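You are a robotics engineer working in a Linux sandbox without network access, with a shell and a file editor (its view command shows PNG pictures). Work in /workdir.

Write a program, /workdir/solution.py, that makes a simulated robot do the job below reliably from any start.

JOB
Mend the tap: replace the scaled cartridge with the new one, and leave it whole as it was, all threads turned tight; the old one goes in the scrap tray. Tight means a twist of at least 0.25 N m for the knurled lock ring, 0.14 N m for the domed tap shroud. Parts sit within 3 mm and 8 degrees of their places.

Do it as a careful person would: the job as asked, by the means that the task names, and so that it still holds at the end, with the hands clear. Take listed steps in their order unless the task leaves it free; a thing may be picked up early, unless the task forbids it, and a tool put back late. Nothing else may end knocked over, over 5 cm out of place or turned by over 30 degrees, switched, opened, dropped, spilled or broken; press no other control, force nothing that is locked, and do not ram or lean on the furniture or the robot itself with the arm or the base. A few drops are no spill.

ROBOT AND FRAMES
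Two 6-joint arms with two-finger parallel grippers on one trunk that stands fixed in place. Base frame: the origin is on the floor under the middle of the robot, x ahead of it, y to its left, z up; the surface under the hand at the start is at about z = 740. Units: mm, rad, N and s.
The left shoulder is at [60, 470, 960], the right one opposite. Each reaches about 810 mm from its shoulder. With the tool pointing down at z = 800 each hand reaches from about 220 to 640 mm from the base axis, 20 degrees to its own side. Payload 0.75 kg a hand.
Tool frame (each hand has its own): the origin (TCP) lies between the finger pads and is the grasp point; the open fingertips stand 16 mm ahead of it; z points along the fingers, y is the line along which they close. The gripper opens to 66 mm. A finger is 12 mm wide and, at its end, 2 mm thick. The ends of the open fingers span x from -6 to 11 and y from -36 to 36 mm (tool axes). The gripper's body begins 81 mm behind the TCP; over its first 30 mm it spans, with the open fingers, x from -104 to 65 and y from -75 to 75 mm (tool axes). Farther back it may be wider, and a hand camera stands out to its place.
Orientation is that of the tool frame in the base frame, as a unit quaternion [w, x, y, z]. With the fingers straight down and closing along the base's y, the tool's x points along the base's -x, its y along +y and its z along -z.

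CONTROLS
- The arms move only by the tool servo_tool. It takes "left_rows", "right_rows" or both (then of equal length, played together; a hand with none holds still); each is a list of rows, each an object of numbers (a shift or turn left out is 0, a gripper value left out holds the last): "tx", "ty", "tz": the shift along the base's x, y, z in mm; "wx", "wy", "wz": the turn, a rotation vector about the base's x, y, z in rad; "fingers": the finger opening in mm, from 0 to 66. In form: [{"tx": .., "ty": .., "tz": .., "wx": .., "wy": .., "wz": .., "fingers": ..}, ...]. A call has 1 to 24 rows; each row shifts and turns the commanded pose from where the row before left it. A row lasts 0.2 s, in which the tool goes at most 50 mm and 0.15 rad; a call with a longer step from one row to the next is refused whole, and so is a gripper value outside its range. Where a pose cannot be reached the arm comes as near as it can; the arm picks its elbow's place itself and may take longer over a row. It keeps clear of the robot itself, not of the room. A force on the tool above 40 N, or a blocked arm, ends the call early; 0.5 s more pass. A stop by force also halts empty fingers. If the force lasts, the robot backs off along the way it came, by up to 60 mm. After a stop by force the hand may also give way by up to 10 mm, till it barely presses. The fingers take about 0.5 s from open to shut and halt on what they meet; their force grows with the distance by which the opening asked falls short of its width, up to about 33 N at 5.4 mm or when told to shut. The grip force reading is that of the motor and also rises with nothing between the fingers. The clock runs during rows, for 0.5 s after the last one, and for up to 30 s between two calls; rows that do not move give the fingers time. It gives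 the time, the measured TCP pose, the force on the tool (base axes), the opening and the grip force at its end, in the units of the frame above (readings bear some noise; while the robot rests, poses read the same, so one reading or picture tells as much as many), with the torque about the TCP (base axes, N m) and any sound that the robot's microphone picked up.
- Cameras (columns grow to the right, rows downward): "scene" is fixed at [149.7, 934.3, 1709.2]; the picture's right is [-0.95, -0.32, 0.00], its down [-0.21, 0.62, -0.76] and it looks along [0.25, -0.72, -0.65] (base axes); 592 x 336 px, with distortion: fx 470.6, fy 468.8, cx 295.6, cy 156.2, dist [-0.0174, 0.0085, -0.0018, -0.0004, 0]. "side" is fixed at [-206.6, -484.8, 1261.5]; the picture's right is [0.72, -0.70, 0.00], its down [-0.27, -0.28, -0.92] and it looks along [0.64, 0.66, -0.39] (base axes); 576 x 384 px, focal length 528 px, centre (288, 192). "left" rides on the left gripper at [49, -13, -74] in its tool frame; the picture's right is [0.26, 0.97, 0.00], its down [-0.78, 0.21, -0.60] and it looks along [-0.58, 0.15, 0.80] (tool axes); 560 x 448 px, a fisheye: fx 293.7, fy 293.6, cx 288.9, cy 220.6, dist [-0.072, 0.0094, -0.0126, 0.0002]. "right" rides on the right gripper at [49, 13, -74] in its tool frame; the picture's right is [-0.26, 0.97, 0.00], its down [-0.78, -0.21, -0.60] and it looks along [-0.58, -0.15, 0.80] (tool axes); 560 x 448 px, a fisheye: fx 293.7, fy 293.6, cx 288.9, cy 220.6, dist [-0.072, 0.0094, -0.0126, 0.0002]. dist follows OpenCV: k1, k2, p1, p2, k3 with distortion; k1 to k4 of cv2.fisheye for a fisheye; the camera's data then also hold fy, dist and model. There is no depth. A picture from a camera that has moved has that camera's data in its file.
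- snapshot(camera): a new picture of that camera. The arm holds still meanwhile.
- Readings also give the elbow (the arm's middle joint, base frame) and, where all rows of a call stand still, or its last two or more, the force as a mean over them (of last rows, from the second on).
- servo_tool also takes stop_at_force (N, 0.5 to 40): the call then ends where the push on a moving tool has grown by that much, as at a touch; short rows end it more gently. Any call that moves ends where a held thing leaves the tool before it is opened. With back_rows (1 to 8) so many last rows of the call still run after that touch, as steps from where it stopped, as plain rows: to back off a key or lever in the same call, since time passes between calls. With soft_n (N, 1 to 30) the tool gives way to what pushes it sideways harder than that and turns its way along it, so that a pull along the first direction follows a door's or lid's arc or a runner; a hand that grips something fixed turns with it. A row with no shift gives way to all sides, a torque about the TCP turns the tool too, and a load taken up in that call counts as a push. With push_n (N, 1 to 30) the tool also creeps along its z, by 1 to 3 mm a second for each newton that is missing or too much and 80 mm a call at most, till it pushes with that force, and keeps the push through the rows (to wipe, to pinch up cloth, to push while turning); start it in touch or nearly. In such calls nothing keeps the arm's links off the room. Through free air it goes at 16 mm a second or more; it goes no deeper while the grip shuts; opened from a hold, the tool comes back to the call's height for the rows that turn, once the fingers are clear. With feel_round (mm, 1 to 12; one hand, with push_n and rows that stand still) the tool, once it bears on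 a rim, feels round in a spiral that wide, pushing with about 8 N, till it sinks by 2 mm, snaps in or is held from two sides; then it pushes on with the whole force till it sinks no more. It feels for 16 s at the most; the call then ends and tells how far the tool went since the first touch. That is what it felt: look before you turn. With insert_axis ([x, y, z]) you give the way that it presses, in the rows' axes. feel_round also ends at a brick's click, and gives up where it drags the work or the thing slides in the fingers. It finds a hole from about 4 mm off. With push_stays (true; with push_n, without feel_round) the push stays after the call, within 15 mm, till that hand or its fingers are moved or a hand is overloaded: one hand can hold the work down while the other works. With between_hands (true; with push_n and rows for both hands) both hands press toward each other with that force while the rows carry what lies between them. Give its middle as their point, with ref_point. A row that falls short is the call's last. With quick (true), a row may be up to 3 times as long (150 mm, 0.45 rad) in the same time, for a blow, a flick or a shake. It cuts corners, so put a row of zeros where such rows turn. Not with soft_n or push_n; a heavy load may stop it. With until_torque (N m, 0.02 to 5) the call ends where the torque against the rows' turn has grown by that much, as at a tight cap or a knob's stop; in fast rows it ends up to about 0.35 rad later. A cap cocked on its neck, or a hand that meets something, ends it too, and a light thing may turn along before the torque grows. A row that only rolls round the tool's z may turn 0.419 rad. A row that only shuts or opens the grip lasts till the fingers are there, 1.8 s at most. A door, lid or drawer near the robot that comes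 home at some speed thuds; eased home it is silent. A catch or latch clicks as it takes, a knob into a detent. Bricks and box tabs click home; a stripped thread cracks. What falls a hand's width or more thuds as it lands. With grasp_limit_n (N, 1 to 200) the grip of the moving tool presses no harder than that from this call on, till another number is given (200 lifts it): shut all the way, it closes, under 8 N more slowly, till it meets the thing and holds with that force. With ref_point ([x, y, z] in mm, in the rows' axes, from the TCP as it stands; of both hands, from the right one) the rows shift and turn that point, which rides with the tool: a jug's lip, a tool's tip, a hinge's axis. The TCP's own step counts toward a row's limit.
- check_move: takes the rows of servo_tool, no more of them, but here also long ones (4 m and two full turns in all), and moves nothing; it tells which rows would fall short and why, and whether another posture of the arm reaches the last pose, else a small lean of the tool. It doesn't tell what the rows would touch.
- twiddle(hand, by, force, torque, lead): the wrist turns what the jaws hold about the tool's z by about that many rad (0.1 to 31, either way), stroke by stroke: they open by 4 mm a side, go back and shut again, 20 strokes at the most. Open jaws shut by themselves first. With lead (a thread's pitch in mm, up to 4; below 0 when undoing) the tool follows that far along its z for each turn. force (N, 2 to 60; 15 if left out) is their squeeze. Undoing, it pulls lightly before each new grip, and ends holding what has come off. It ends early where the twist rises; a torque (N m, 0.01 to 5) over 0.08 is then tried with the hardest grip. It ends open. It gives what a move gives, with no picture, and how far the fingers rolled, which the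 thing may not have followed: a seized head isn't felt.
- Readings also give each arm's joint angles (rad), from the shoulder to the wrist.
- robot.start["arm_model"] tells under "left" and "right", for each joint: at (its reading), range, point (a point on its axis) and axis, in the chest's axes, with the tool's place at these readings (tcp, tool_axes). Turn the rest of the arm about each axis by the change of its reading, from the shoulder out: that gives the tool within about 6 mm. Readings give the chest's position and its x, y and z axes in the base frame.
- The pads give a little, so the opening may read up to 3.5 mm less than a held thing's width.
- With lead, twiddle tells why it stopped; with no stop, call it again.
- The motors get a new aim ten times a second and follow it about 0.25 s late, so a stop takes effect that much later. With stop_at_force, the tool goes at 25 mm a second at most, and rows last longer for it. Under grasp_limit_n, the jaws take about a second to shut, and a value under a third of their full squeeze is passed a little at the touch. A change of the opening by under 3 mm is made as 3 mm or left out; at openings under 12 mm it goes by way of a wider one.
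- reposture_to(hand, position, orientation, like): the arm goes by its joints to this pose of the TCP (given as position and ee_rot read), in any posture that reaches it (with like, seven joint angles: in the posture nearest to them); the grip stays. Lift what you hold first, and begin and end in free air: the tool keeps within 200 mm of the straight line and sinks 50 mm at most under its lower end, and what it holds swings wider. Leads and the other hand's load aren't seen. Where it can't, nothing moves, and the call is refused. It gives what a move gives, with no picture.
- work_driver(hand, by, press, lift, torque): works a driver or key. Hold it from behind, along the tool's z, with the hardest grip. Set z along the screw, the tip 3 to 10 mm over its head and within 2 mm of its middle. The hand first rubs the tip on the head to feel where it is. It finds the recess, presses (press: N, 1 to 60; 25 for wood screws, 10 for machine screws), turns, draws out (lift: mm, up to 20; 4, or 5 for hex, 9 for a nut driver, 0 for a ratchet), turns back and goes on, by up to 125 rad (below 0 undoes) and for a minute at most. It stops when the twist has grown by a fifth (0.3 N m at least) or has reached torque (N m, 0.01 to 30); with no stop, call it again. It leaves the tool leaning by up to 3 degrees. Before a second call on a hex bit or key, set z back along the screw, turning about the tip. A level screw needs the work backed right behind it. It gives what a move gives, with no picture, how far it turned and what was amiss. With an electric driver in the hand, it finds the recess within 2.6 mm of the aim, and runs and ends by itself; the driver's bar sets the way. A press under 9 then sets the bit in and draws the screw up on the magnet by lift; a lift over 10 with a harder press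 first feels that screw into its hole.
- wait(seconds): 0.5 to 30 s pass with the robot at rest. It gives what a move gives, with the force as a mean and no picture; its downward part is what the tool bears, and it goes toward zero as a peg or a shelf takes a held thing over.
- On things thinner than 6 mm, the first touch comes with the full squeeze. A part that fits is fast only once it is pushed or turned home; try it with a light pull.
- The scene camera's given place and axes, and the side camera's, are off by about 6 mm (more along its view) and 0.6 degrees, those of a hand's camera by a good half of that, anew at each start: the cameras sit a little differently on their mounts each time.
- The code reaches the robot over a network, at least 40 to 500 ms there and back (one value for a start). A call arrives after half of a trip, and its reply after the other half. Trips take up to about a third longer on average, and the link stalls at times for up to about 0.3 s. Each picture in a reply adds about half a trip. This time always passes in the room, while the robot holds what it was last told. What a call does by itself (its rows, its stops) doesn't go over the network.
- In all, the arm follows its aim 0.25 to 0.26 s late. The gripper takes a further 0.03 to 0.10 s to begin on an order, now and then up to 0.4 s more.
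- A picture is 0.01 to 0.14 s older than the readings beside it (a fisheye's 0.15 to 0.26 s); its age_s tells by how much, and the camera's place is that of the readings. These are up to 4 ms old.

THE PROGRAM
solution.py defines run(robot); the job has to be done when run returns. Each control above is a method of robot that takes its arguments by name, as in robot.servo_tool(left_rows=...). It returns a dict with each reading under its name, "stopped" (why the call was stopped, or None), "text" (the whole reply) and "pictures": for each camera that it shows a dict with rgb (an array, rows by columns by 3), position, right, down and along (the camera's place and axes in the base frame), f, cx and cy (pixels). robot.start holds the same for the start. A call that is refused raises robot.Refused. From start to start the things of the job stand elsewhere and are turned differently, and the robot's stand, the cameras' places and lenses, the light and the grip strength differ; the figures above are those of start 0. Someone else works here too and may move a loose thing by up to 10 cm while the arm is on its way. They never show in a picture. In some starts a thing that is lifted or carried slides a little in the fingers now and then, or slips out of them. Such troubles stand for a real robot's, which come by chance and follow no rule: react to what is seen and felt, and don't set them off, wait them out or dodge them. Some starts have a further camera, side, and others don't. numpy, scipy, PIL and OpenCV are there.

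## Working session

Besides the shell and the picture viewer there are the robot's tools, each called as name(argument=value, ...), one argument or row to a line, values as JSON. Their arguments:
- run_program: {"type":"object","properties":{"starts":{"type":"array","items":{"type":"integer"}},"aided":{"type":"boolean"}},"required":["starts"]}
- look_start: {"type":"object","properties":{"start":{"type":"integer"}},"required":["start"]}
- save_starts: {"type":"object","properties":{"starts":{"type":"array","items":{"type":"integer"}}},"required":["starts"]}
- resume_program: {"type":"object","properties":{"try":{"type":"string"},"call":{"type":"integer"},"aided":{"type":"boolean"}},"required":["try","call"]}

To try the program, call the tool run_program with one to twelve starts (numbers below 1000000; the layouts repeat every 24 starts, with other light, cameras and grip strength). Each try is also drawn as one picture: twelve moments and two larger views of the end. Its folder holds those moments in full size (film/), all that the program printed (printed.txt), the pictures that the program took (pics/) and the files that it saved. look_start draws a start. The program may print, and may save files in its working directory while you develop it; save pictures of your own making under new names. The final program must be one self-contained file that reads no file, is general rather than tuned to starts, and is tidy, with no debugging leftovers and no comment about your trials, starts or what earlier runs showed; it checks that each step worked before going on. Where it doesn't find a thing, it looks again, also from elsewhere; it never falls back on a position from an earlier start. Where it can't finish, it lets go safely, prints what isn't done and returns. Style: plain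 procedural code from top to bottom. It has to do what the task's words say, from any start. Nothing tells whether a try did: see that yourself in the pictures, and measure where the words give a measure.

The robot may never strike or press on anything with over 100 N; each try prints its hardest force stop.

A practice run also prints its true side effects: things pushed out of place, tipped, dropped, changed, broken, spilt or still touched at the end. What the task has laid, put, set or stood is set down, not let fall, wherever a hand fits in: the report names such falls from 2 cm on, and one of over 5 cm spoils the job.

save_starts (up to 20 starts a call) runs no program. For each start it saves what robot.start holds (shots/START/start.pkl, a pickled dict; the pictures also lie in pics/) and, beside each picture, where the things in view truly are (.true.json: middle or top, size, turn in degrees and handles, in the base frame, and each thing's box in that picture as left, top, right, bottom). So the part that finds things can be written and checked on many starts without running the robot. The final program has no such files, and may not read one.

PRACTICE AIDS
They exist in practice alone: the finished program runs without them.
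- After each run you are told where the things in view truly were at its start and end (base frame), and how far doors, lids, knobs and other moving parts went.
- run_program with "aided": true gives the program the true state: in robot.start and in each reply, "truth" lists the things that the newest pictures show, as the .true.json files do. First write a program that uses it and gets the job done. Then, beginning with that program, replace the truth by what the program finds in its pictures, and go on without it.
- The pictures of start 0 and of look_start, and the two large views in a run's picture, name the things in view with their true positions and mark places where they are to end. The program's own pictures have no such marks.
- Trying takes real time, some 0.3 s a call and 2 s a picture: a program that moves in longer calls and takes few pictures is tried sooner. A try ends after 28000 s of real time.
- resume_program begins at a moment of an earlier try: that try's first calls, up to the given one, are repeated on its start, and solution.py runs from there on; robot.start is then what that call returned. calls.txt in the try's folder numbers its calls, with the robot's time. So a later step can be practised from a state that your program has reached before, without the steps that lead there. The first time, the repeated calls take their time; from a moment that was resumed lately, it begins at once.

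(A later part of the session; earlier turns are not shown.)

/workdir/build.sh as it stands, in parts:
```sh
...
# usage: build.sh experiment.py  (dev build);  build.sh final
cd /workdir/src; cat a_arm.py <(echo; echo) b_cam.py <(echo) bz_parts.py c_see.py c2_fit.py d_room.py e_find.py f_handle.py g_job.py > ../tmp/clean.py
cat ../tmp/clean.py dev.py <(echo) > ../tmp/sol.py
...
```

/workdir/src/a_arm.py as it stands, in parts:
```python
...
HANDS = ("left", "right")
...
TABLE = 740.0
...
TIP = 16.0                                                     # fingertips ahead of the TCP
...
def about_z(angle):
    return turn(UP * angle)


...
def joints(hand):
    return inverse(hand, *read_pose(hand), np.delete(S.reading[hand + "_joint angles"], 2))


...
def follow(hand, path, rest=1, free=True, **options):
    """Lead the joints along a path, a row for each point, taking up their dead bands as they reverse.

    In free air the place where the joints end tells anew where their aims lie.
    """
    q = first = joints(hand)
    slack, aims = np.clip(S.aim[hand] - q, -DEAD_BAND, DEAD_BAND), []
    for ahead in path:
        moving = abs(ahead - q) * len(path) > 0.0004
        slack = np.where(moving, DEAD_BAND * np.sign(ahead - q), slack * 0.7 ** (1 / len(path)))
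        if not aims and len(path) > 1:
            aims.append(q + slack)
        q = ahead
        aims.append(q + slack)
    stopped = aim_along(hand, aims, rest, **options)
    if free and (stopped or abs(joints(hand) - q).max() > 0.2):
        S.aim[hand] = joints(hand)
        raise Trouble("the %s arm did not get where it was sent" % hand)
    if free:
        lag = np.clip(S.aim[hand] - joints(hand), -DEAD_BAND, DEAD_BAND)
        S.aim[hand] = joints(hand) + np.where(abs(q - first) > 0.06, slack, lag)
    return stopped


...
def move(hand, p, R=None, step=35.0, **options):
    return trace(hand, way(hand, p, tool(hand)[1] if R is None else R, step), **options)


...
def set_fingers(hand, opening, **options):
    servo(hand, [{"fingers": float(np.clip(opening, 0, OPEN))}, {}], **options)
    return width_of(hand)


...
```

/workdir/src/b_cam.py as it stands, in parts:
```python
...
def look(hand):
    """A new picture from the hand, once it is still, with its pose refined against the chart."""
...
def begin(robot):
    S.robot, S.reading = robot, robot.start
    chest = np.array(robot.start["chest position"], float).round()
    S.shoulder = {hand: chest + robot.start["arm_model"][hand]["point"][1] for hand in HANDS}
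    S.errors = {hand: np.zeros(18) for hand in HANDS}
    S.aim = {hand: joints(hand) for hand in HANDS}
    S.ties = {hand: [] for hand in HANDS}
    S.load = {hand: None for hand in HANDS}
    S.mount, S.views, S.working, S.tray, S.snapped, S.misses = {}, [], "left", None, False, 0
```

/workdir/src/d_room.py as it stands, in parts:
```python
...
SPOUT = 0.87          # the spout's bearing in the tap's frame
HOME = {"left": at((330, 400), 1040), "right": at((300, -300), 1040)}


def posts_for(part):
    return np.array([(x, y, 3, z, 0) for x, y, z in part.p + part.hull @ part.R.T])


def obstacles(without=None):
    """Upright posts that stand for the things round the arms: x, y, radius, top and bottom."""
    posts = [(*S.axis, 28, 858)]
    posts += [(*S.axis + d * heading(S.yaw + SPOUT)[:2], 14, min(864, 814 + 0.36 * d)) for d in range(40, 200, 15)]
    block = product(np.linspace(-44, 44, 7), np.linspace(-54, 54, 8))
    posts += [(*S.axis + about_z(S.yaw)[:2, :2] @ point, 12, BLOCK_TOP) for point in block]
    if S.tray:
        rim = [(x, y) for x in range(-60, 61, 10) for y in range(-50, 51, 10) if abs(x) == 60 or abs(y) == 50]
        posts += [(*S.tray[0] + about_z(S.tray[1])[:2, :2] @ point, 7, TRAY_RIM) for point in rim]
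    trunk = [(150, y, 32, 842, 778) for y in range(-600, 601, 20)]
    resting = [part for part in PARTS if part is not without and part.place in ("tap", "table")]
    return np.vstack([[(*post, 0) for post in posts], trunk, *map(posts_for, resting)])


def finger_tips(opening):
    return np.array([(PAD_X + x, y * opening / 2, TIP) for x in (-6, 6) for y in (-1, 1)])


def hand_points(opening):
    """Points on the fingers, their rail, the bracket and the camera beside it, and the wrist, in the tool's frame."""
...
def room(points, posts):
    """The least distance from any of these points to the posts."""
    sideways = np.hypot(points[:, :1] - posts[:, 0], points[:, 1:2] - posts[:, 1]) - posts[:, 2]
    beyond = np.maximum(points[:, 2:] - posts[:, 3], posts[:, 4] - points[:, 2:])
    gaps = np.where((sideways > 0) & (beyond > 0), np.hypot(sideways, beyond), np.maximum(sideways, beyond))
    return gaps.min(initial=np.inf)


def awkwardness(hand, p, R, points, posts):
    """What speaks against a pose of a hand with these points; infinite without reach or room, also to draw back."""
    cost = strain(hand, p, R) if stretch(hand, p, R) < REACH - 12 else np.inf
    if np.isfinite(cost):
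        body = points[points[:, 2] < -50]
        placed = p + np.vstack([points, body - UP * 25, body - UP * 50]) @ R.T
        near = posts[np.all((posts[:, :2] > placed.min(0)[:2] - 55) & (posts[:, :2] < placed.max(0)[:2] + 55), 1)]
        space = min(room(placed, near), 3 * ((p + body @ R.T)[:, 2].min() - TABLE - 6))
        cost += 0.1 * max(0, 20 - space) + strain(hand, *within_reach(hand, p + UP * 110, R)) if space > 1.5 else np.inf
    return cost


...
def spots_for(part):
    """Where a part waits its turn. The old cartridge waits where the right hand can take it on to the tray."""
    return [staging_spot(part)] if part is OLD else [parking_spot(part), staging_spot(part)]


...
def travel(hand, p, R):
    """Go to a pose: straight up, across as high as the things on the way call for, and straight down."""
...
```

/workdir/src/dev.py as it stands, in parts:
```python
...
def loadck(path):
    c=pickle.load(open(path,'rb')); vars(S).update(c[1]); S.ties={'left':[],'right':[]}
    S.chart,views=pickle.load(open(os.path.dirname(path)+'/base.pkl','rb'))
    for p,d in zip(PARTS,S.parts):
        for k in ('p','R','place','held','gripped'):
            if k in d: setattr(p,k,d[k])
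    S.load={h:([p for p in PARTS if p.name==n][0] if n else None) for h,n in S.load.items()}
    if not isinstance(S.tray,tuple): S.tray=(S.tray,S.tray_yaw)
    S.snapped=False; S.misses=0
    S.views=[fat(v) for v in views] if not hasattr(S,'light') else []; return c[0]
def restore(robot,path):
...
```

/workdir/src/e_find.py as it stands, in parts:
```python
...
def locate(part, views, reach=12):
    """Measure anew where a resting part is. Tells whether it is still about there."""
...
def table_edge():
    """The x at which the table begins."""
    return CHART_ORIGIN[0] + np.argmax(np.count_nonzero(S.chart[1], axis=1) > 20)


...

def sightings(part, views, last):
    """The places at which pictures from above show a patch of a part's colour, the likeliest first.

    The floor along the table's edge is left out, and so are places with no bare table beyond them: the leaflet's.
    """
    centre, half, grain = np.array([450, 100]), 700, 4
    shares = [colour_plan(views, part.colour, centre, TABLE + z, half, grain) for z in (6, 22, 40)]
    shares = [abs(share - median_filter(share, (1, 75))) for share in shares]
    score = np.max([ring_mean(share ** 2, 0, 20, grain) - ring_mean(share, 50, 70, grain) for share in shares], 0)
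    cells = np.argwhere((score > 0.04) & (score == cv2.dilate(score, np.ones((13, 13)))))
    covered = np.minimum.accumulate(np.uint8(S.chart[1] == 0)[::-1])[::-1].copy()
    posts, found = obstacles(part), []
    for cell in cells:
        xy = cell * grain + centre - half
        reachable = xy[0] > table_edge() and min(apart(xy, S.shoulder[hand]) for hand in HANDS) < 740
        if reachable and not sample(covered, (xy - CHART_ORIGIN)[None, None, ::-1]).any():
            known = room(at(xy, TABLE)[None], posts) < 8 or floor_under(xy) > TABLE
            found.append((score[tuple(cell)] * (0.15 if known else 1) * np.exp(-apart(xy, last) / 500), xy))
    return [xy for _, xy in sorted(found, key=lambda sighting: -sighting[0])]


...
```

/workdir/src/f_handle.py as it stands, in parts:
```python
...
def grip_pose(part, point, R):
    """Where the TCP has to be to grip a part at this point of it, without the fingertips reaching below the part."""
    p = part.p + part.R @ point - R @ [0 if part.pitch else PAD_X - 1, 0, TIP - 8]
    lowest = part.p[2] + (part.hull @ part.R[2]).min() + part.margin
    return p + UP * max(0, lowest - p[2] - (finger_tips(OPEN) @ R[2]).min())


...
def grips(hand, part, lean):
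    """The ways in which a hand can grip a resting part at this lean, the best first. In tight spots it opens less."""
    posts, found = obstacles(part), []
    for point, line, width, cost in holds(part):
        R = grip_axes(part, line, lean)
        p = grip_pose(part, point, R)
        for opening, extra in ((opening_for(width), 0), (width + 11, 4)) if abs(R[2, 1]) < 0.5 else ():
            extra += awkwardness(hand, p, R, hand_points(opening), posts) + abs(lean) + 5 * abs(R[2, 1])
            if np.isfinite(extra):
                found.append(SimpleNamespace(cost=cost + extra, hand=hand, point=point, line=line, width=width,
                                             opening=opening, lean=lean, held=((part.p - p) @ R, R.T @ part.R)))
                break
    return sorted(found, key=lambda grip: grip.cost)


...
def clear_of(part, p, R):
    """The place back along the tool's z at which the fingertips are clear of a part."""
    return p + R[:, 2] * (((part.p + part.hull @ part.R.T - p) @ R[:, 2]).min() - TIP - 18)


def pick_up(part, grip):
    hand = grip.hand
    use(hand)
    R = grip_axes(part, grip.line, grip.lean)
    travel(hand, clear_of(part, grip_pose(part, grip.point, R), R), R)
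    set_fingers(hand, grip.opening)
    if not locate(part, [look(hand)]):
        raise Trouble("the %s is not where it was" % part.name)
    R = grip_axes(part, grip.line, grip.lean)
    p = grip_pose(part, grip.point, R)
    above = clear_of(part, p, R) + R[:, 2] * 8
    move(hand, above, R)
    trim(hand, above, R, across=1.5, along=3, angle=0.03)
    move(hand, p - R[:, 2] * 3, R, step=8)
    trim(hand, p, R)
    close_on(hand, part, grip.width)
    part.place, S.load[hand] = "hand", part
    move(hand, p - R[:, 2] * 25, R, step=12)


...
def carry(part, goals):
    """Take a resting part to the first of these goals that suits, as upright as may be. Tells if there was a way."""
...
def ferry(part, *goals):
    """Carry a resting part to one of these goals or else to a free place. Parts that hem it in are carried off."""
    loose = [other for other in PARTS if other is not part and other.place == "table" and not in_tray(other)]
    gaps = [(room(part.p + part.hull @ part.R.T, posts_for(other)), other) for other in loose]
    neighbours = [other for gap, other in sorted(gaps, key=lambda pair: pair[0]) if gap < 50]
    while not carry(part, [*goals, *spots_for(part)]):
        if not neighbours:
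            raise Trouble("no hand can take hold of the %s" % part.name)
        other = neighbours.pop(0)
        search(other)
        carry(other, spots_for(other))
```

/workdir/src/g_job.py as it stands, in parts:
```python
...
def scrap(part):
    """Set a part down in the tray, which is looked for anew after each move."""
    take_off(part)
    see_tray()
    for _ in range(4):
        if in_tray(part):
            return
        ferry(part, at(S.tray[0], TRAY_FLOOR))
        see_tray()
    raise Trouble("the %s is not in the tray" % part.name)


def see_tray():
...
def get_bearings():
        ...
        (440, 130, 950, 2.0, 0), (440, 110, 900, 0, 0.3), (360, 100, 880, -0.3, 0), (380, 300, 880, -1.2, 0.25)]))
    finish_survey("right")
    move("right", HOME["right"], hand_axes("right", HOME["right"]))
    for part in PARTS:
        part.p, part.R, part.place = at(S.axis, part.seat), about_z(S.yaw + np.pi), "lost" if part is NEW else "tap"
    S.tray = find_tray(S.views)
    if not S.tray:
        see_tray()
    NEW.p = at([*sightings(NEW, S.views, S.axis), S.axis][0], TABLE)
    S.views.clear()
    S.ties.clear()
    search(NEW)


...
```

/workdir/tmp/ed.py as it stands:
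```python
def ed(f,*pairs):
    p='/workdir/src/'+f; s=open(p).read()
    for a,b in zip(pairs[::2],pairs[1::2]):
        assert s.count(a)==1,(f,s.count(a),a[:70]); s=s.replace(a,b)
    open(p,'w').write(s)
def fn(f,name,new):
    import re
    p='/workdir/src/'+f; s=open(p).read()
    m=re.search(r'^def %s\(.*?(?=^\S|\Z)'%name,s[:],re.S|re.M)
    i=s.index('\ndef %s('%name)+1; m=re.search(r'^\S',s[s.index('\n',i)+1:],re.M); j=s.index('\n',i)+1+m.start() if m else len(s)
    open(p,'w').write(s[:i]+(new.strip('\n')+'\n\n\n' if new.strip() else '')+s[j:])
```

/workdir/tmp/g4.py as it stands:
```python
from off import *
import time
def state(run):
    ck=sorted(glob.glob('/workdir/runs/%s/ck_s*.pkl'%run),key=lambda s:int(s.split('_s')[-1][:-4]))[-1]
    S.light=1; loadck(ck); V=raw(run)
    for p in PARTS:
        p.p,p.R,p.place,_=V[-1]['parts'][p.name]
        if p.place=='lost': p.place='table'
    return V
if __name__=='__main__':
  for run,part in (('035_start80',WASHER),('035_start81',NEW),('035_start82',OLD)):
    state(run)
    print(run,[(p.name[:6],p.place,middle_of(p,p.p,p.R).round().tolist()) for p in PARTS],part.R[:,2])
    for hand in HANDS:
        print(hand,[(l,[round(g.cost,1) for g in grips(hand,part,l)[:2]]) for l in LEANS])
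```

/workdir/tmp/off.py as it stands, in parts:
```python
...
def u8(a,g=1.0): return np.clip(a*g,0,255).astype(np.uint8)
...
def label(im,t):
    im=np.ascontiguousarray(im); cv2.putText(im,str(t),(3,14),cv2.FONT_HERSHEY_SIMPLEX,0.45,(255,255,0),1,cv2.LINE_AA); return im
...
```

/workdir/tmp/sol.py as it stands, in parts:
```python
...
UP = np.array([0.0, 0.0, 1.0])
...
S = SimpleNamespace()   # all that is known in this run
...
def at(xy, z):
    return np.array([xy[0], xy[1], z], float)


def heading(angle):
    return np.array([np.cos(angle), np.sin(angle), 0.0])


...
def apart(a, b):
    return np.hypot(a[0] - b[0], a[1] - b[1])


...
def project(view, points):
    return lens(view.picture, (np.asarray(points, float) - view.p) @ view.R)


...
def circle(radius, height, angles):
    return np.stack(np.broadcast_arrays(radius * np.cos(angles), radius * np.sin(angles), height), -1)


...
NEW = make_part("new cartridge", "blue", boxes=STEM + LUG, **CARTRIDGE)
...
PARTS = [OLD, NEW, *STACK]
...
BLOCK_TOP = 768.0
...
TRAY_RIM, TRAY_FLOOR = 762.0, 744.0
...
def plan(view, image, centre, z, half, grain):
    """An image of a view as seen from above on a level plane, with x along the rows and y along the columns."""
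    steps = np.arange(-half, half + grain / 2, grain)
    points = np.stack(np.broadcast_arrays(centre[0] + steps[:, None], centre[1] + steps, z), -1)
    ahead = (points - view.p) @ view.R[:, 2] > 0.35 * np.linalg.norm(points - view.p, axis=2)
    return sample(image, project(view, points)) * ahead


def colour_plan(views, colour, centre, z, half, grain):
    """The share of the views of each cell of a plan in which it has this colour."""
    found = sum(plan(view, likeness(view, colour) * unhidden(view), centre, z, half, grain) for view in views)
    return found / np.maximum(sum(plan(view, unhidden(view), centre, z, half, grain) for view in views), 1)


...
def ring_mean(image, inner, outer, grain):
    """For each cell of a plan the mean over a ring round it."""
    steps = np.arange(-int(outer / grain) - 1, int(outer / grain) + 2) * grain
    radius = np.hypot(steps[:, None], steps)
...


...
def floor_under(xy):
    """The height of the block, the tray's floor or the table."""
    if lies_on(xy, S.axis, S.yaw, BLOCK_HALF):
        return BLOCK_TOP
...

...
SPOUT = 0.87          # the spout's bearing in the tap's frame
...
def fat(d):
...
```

View /workdir/tmp/g1.png

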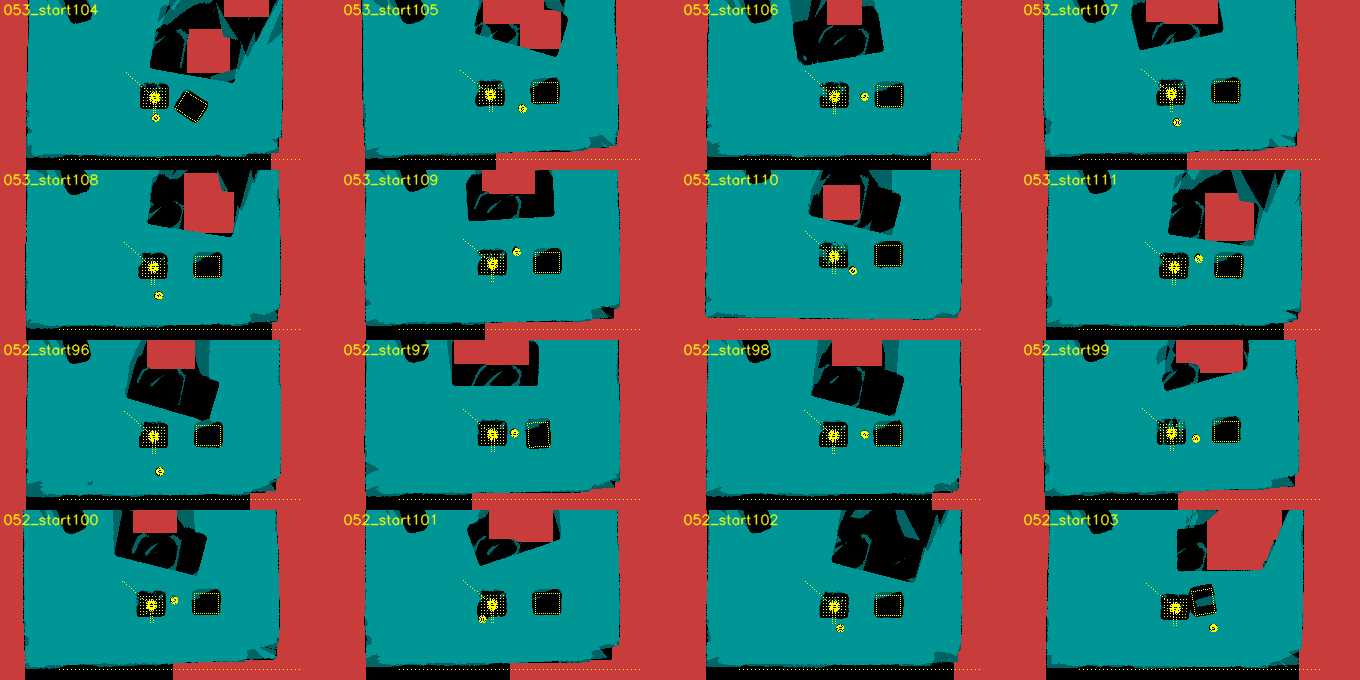

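```bash
cd /workdir/tmp; sed -n 75,124p ../src/c_see.py; cat ../src/c2_fit.py; cat > w7.py <<'E'
from g4 import *
V=state('053_start111'); ims=[]
for v in V[-30:]:
    if len(ims)>=6: break
    if 'inspect' in v['tag'] and apart(v['p'],(560,230))<130:
        v=fat(v); im=u8(v.picture['rgb']).copy()
        for d in range(40,200,15):
            top=min(864,814+0.36*d); c=at(S.axis+d*heading(S.yaw+SPOUT)[:2],top)
            for z,col in ((0,(255,0,255)),(-32,(255,255,0))): cv2.circle(im,tuple(np.int32(project(v,c+UP*z))),2,col,-1)
        ims.append(im)
V=state('053_start106')
for v in V[-3:]:
        v=fat(v); im=u8(v.picture['rgb']).copy()
        for d in range(40,200,15):
            top=min(864,814+0.36*d); c=at(S.axis+d*heading(S.yaw+SPOUT)[:2],top)
            for z,col in ((0,(255,0,255)),(-32,(255,255,0))): cv2.circle(im,tuple(np.int32(project(v,c+UP*z))),2,col,-1)
        ims.append(im)
ims=ims[:3]+ims[-3:]
Image.fromarray(np.vstack([np.hstack(ims[:3]),np.hstack(ims[3:])])).save('g1.png')
E
python w7.py
```

```text
    def screw_marks(view, centre, half, grain):
        blue, wood = (plan(view, image, centre, BLOCK_TOP + 0.5, half, grain)
                      for image in (colours(view)[..., 2], likeness(view, "brown")))
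        pale = ring_mean(blue, 0, 3.5, grain) - ring_mean(blue, 4.5, 7, grain)
        return np.clip(pale / 80, 0, None) * (ring_mean(wood, 6, 8.5, grain) > 0.75)

    marks = sum(screw_marks(view, near, 110, 1) for view in views)
    tries = [(*peak(sum(np.sqrt(shifted(marks, about_z(yaw) @ screw, 1)) for screw in SCREWS), near, 1), yaw)
             for yaw in np.arange(-np.pi / 2, np.pi / 2, 0.03)]
    axis, _, yaw = max(tries, key=lambda found: found[1])
    seen, model = [], []
    for screw in SCREWS:
        expected = axis + (about_z(yaw) @ screw)[:2]
        for view in views:
            marks = screw_marks(view, expected, 13, 0.25)
            place, score = peak(marks, expected, 0.25)
            if score > 0.5 and apart(place, expected) < 3 and cv2.erode(marks, np.ones((5, 5))).max() > 0.75 * score:
                seen.append(place)
                model.append(screw)
    if len({tuple(screw) for screw in model}) < 3:
        return None
    fit = robust_fit(lambda x: (x[:2] + (model @ about_z(x[2] / 1000).T)[:, :2] - seen).ravel(), lambda x: 0 * x,
                     [*axis, yaw * 1000], (1, 0.5, 0.3))
    return fit[:2], fit[2] / 1000


def find_tray(views):
    """The middle and the turn of the red tray, or None."""
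    centre, half = np.array([450, 0]), 400
    red = (colour_plan(views, "red", centre, TRAY_RIM - 4, half, 2) > 0.5).astype(np.uint8)
    red = cv2.morphologyEx(red, cv2.MORPH_OPEN, np.ones((3, 3)))
    for contour in cv2.findContours(red, cv2.RETR_EXTERNAL, cv2.CHAIN_APPROX_SIMPLE)[0]:
        corners = cv2.boxPoints(cv2.minAreaRect(contour))[:, ::-1] * 2 + centre - half
        sides = sorted([corners[1] - corners[0], corners[2] - corners[1]], key=np.linalg.norm, reverse=True)
        if np.all(abs(np.linalg.norm(sides, axis=1) - 2 * TRAY_HALF) < 16):
            return corners.mean(0), bearing(sides[0])
    return None


def lies_on(xy, middle, yaw, half):
    return np.all(abs((at(xy, 0) - at(middle, 0)) @ about_z(yaw))[:2] < half)


def floor_under(xy):
    """The height of the block, the tray's floor or the table."""
    if lies_on(xy, S.axis, S.yaw, BLOCK_HALF):
        return BLOCK_TOP
    return TRAY_FLOOR if S.tray and lies_on(xy, *S.tray, TRAY_HALF) else TABLE


# ---------------------------------------------------------------- fitting a part to pictures
def unhidden(view):
    """Where the fingers, which are dark and reach in from below, leave the picture free."""
    if "free" not in view.maps:
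        dark = (blur(colours(view), 1.5).max(2) < 78).astype(np.uint8)
        labels = cv2.connectedComponents(cv2.morphologyEx(dark, cv2.MORPH_OPEN, np.ones((21, 21))))[1]
        fingers = np.isin(labels, labels[-1][labels[-1] > 0]).astype(np.uint8)
        fingers = cv2.dilate(fingers, np.ones((31, 31))) & dark
        view.maps["free"] = 1 - cv2.dilate(fingers, np.ones((7, 7))).astype(np.float32)
    return view.maps["free"]


def edge_map(view, sigma):
    """For each pixel the strength of an edge and twice the angle of its normal, as a vector."""
    if sigma not in view.maps:
        level = blur(colours(view) / 150, sigma)
        gx, gy = (cv2.Scharr(level, -1, *order, scale=sigma / 32) for order in ((1, 0), (0, 1)))
        strength = np.sqrt((gx ** 2 + gy ** 2).sum(2)) + 1e-6
        scale = strength * (cv2.dilate(strength, np.ones((2 * int(2 * sigma) + 1,) * 2)) + 0.025)
        doubled = np.dstack([(gx ** 2 - gy ** 2).sum(2), 2 * (gx * gy).sum(2)])
        view.maps[sigma] = doubled * (unhidden(view) / scale)[..., None]
    return view.maps[sigma]


def evidence(part, views, p, R, sigma):
    """For each of some similar poses the share of the part's edges that the views show, and the share of its colour."""
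    p, R = np.reshape(p, (-1, 3)), np.reshape(R, (-1, 3, 3))
    middle, axes = p.mean(0), R[0]
    found, total = np.zeros((2, len(p))), np.full((2, 1), 1e-6)
    for view in views:
        points, tangents, skin, area = outline(part, (view.p - middle) @ axes, 2.0 if sigma < 1.5 else 4.0)
        ends = [project(view, middle + (points + side * tangents) @ axes.T) for side in (-0.5, 0.5)]
        du, dv = (ends[1] - ends[0]).T
        length = np.hypot(du, dv) + 1e-6
        at_edges, at_skin = (project(view, p[:, None] + local @ R.transpose(0, 2, 1)) for local in (points, skin))
        edges = sample(edge_map(view, sigma), at_edges)
        colour = sample(likeness(view, part.colour) * unhidden(view), at_skin)
        found += edges[..., 0] @ ((dv * dv - du * du) / length) - edges[..., 1] @ (2 * du * dv / length), colour @ area
        total[0] += length @ sample(unhidden(view) * 0.7 + 0.3, ends[0][None], 0.3)[0]
        total[1] += area.sum()
    return found / total


def refine(part, views, p, R, spread, frame=np.eye(3), sigmas=(2, 2, 2, 1, 1, 1, 1, 1, 1, 1)):
    """The best pose near this one, and its shares. The spread is of shifts and turns about the middle, in a frame."""
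    chance = np.random.default_rng(0)
    mean, covariance = np.zeros(6), np.diag(np.square(spread))
    for sigma in sigmas:
        tries = np.vstack([mean, chance.multivariate_normal(mean, covariance, 250)])
        axes = Rotation.from_rotvec(tries[:, 3:] @ frame.T).as_matrix() @ R
        places = middle_of(part, p, R) + tries[:, :3] @ frame.T - axes[..., 2] * part.height / 2
        edges, colour = evidence(part, views, places, axes, sigma)
        score = edges + 0.1 * (sigma - 1) * colour - 0.005 * ((tries / (np.array(spread) + 1e-9)) ** 2).sum(1)
        best = tries[np.argsort(score)[-25:]]
        covariance = 0.25 * covariance + 0.75 * (best - mean).T @ (best - mean) / len(best)
        mean = best.mean(0)
    return SimpleNamespace(p=places[0], R=axes[0], edges=edges[0], colour=colour[0], score=edges[0] + 0.25 * colour[0])


def best_fit(part, views, guesses, spread, frame=np.eye(3), keep=4, grain=3):
    """The best pose from some guesses, each of which is a list of places with one set of axes."""
    rough = []
    for places, R in guesses:
        edges, colour = evidence(part, views, places, R, grain)
        rough.append((max(edges + 0.3 * colour), places[np.argmax(edges + 0.3 * colour)], R))
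    rough.sort(key=lambda guess: -guess[0])
    return max((refine(part, views, p, R, spread, frame) for _, p, R in rough[:keep]), key=lambda fit: fit.score)


def grid(x, y, z, step=2.0):
    """Shifts by up to so much along three axes."""
    shifts = [np.arange(-(reach // step), reach // step + 1) * step for reach in (x, y, z)]
    return np.stack(np.meshgrid(*shifts), -1).reshape(-1, 3)


def stances(part):
    """Axes with which a part may come to rest, lying or leaning."""
    if part is LEVER:
        ways = [np.eye(3), turn([np.pi, 0, 0])]
        ways += [turn([0, 0.147, 0]) @ turn([side * np.pi / 2, 0, 0]) for side in (-1, 1)]
        return [about_z(yaw) @ way for way in ways for yaw in np.arange(0, 6.28, 0.13)]
    last = np.pi / 2 if part in (WASHER, LIMIT) else 2.0 if part in (OLD, NEW) else np.pi
    return [about_z(yaw) @ turn([0, tilt, 0]) for tilt in np.arange(0, last + 0.01, np.pi / 8)
            for yaw in spaced(0, 2 * np.pi, 0.25 / (np.sin(tilt) + 0.01))]


def fit_resting(part, views, xy, reach, grain):
    """How a part lies, if it rests anyhow near this point."""
    middles = at(xy, 0) + grid(reach, reach, 0, grain)
    middles[:, 2] = [floor_under(middle) for middle in middles]
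    guesses = [(middles - at(R[:2, 2] * part.height / 2, (part.hull @ R[2]).min()), R) for R in stances(part)]
    return best_fit(part, views, guesses, [2, 2, 2, 0.12, 0.12, 0.15], keep=8, grain=grain)
```

View /workdir/tmp/g1.png

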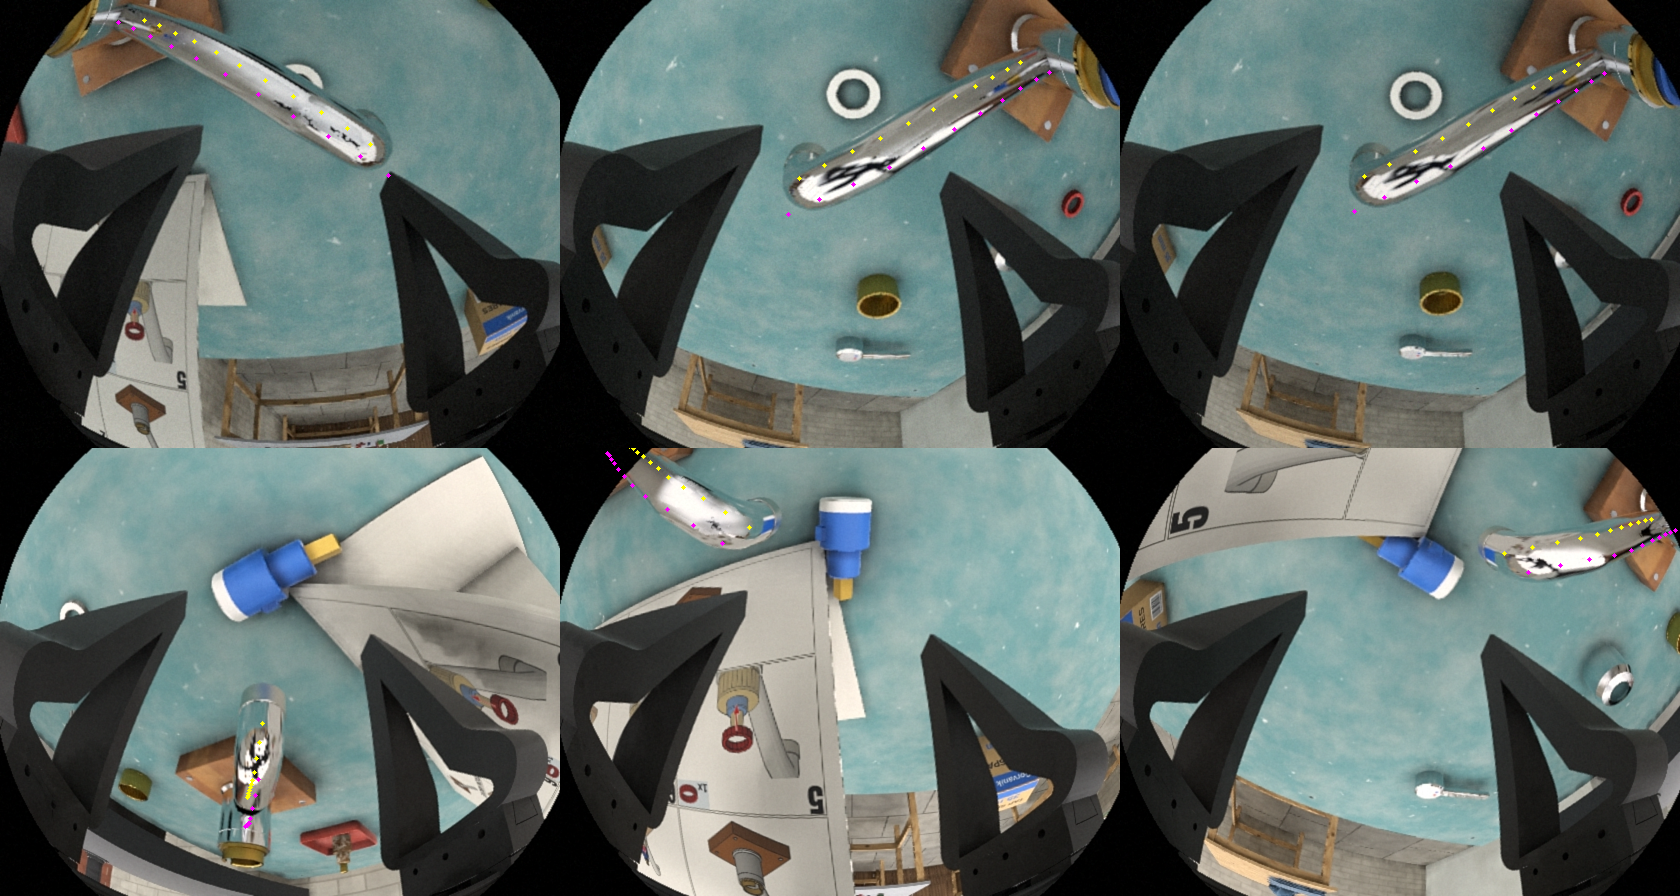

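```bash
cd /workdir/tmp; python - <<'E'
from ed import *
ed('a_arm.py','''(stopped or abs(joints(hand) - q).max() > 0.2)''','''(stopped or abs(joints(hand) - q)[3:].max() > 0.3)''')
ed('b_cam.py','''    S.mount, S.views, S.working, S.tray, S.snapped, S.misses = {}, [], "left", None, False, 0
''','''    S.mount, S.views, S.surroundings = {}, [], []
    S.working, S.tray, S.snapped, S.misses = "left", None, False, 0
''')
ed('d_room.py','''HOME = {"left": at((330, 400), 1040), "right": at((300, -300), 1040)}
''','''HOME = {"left": at((330, 400), 1040), "right": at((300, -300), 1040)}
MAP_CENTRE, MAP_HALF, MAP_GRAIN = np.array([450, 100]), 700, 4      # a plan of the whole table


def place_of(cells):
    return np.multiply(cells, MAP_GRAIN) + MAP_CENTRE - MAP_HALF


def map_table(views):
    """Note how far each place lies off the bare table, as on the leaflet or by the wall, and set posts there.

    The posts rise as steeply as the leaflet's face.
    """
    seen = sum(plan(view, np.float32(view.bare), MAP_CENTRE, TABLE, MAP_HALF, MAP_GRAIN) > 0.9 for view in views)
    unknown = np.uint8(seen < 3)
    for centre in (S.axis, S.tray[0]):
        cv2.circle(unknown, np.int32((centre - place_of(0)) / MAP_GRAIN)[::-1], 64 // MAP_GRAIN, 0, -1)
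    unknown = cv2.morphologyEx(unknown, cv2.MORPH_OPEN, cv2.getStructuringElement(cv2.MORPH_ELLIPSE, (15, 15)))
    S.off_table = cv2.distanceTransform(unknown, cv2.DIST_L2, 5) * MAP_GRAIN
    posts = [(*place_of(cell), 10, TABLE + 2.75 * (S.off_table[tuple(cell)] + 5), 0)
             for cell in 5 * np.argwhere((S.off_table[::5, ::5] > 5) & (S.off_table[::5, ::5] < 105))]
    S.surroundings = [post for post in posts if 300 < post[0] < 880]
''')
fn('d_room.py','obstacles','''
def obstacles(without=None):
    """Upright posts that stand for the things round the arms: x, y, radius, top and bottom."""
    block = product(np.linspace(-44, 44, 7), np.linspace(-54, 54, 8))
    posts = [(*S.axis, 28, 858, 0), *S.surroundings]
    posts += [(*S.axis + about_z(S.yaw)[:2, :2] @ point, 12, BLOCK_TOP, 0) for point in block]
    posts += [(*S.axis + d * heading(S.yaw + SPOUT)[:2], 14, min(864, 814 + 0.36 * d), 795) for d in range(40, 200, 15)]
    posts += [(150, y, 32, 842, 778) for y in range(-600, 601, 20)]      # the trunk overhangs the table
    if S.tray:
        rim = [(x, y) for x in range(-60, 61, 10) for y in range(-50, 51, 10) if abs(x) == 60 or abs(y) == 50]
        posts += [(*S.tray[0] + about_z(S.tray[1])[:2, :2] @ point, 7, TRAY_RIM, 0) for point in rim]
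    resting = [part for part in PARTS if part is not without and part.place in ("tap", "table")]
    return np.vstack([posts, *map(posts_for, resting)])


def shade(posts):
    """The space under those posts that hang over the table, into which a hand cannot come straight down."""
    return posts[posts[:, 4] > 0] * [1, 1, 1, 1, 0]
''')
ed('d_room.py','''        space = min(room(placed, near), 3 * ((p + body @ R.T)[:, 2].min() - TABLE - 6))
''','''        space = min(room(placed, near), room(p + (points - UP * 50) @ R.T, shade(near)),
                    3 * ((p + body @ R.T)[:, 2].min() - TABLE - 6))
''')
fn('e_find.py','sightings','''
def sightings(part, views, last):
    """The places on the table at which pictures from above show a patch of a part's colour, the likeliest first."""
    shares = [colour_plan(views, part.colour, MAP_CENTRE, TABLE + z, MAP_HALF, MAP_GRAIN) for z in (6, 22, 40)]
    shares = [abs(share - median_filter(share, (1, 75))) for share in shares]      # less the floor along the table
    score = np.max([ring_mean(share ** 2, 0, 20, MAP_GRAIN) - ring_mean(share, 50, 70, MAP_GRAIN)
                    for share in shares], 0)
    posts, found = obstacles(part), []
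    for cell in np.argwhere((score > 0.04) & (score == cv2.dilate(score, np.ones((13, 13)))) & (S.off_table < 12)):
        xy = place_of(cell)
        if xy[0] > table_edge() and min(apart(xy, S.shoulder[hand]) for hand in HANDS) < 770:
            known = room(at(xy, TABLE)[None], posts) < 8 or floor_under(xy) > TABLE
            found.append((score[tuple(cell)] * (0.15 if known else 1) * np.exp(-apart(xy, last) / 500), xy))
    return [xy for _, xy in sorted(found, key=lambda sighting: -sighting[0])]
''')
ed('g_job.py','''        see_tray()
    NEW.p = at(''','''        see_tray()
    map_table(S.views)
    NEW.p = at(''')
ed('f_handle.py','''    return p + R[:, 2] * (((part.p + part.hull @ part.R.T - p) @ R[:, 2]).min() - TIP - 18)
''','''    return p + R[:, 2] * (((part.p + part.hull @ part.R.T - p) @ R[:, 2]).min() - TIP - 18)
''','''    travel(hand, clear_of(part, grip_pose(part, grip.point, R), R), R)
    set_fingers(hand, grip.opening)
    if not locate(part, [look(hand)]):
''','''    p = grip_pose(part, grip.point, R)
    shaded = part.place == "table" and room(part.p + part.hull @ part.R.T, shade(obstacles())) < 25
    travel(hand, p - R[:, 2] * 95 if shaded else clear_of(part, p, R), R)
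    set_fingers(hand, grip.opening)
    if shaded:
        move(hand, clear_of(part, p, R), R, step=12)
    if not locate(part, [look(hand)]):
''','''    move(hand, p - R[:, 2] * 25, R, step=12)
''','''    move(hand, p - R[:, 2] * (95 if shaded else 25), R, step=12)
''','''    while not carry(part, [*goals, *spots_for(part)]):
''','''    while not carry(part, [*goals, *sorted(spots_for(part), key=lambda spot: apart(spot, part.p))]):
''')
ed('dev.py','''    S.views=[fat(v) for v in views] if not hasattr(S,'light') else []; return c[0]''','''    S.views=[fat(v) for v in views] if not hasattr(S,'light') or 'off_table' not in c[1] else []
    if 'off_table' not in c[1]: map_table(S.views)
    if hasattr(S,'light'): S.views=[]
    return c[0]''')
E
cd ..; ./build.sh; grep -n "def pick_up" -A26 src/f_handle.py; cd tmp; cat > w8.py <<'E'
from off import *
ims=[]
for run in ['053_start%d'%k for k in range(104,112)]+['052_start%d'%k for k in range(96,104)]:
    vars(S).clear(); loadck('/workdir/runs/%s/ck_s0.pkl'%run)
    im=np.zeros((*S.off_table.shape,3),np.uint8); im[:]=(0,150,150); im[S.off_table>0]=(120,40,40); im[S.off_table>=12]=(200,60,60)
    for x,y,*_ in obstacles(): cv2.circle(im,np.int32((np.array([x,y])-place_of(0))/4)[::-1],0,(255,255,0),-1)
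    im[int((table_edge()-place_of(0)[0])/4)]=255
    ims.append(label(im[80:310][::-1,::-1],'%s %d'%(run,len(S.surroundings))))
Image.fromarray(np.vstack([np.hstack(ims[i:i+4]) for i in range(0,16,4)])).save('g1.png')
E
python w8.py
```

```text
134:def pick_up(part, grip):
135-    hand = grip.hand
136-    use(hand)
137-    R = grip_axes(part, grip.line, grip.lean)
138-    p = grip_pose(part, grip.point, R)
139-    shaded = part.place == "table" and room(part.p + part.hull @ part.R.T, shade(obstacles())) < 25
140-    travel(hand, p - R[:, 2] * 95 if shaded else clear_of(part, p, R), R)
141-    set_fingers(hand, grip.opening)
142-    if shaded:
143-        move(hand, clear_of(part, p, R), R, step=12)
144-    if not locate(part, [look(hand)]):
145-        raise Trouble("the %s is not where it was" % part.name)
146-    R = grip_axes(part, grip.line, grip.lean)
147-    p = grip_pose(part, grip.point, R)
148-    above = clear_of(part, p, R) + R[:, 2] * 8
149-    move(hand, above, R)
150-    trim(hand, above, R, across=1.5, along=3, angle=0.03)
151-    move(hand, p - R[:, 2] * 3, R, step=8)
152-    trim(hand, p, R)
153-    close_on(hand, part, grip.width)
154-    part.place, S.load[hand] = "hand", part
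155-    move(hand, p - R[:, 2] * (95 if shaded else 25), R, step=12)
156-
157-
158-def placing_of(hand, goal):
159-    part = S.load[hand]
160-    placing = best_placing(hand, part, part.held, part.gripped, goal)
```

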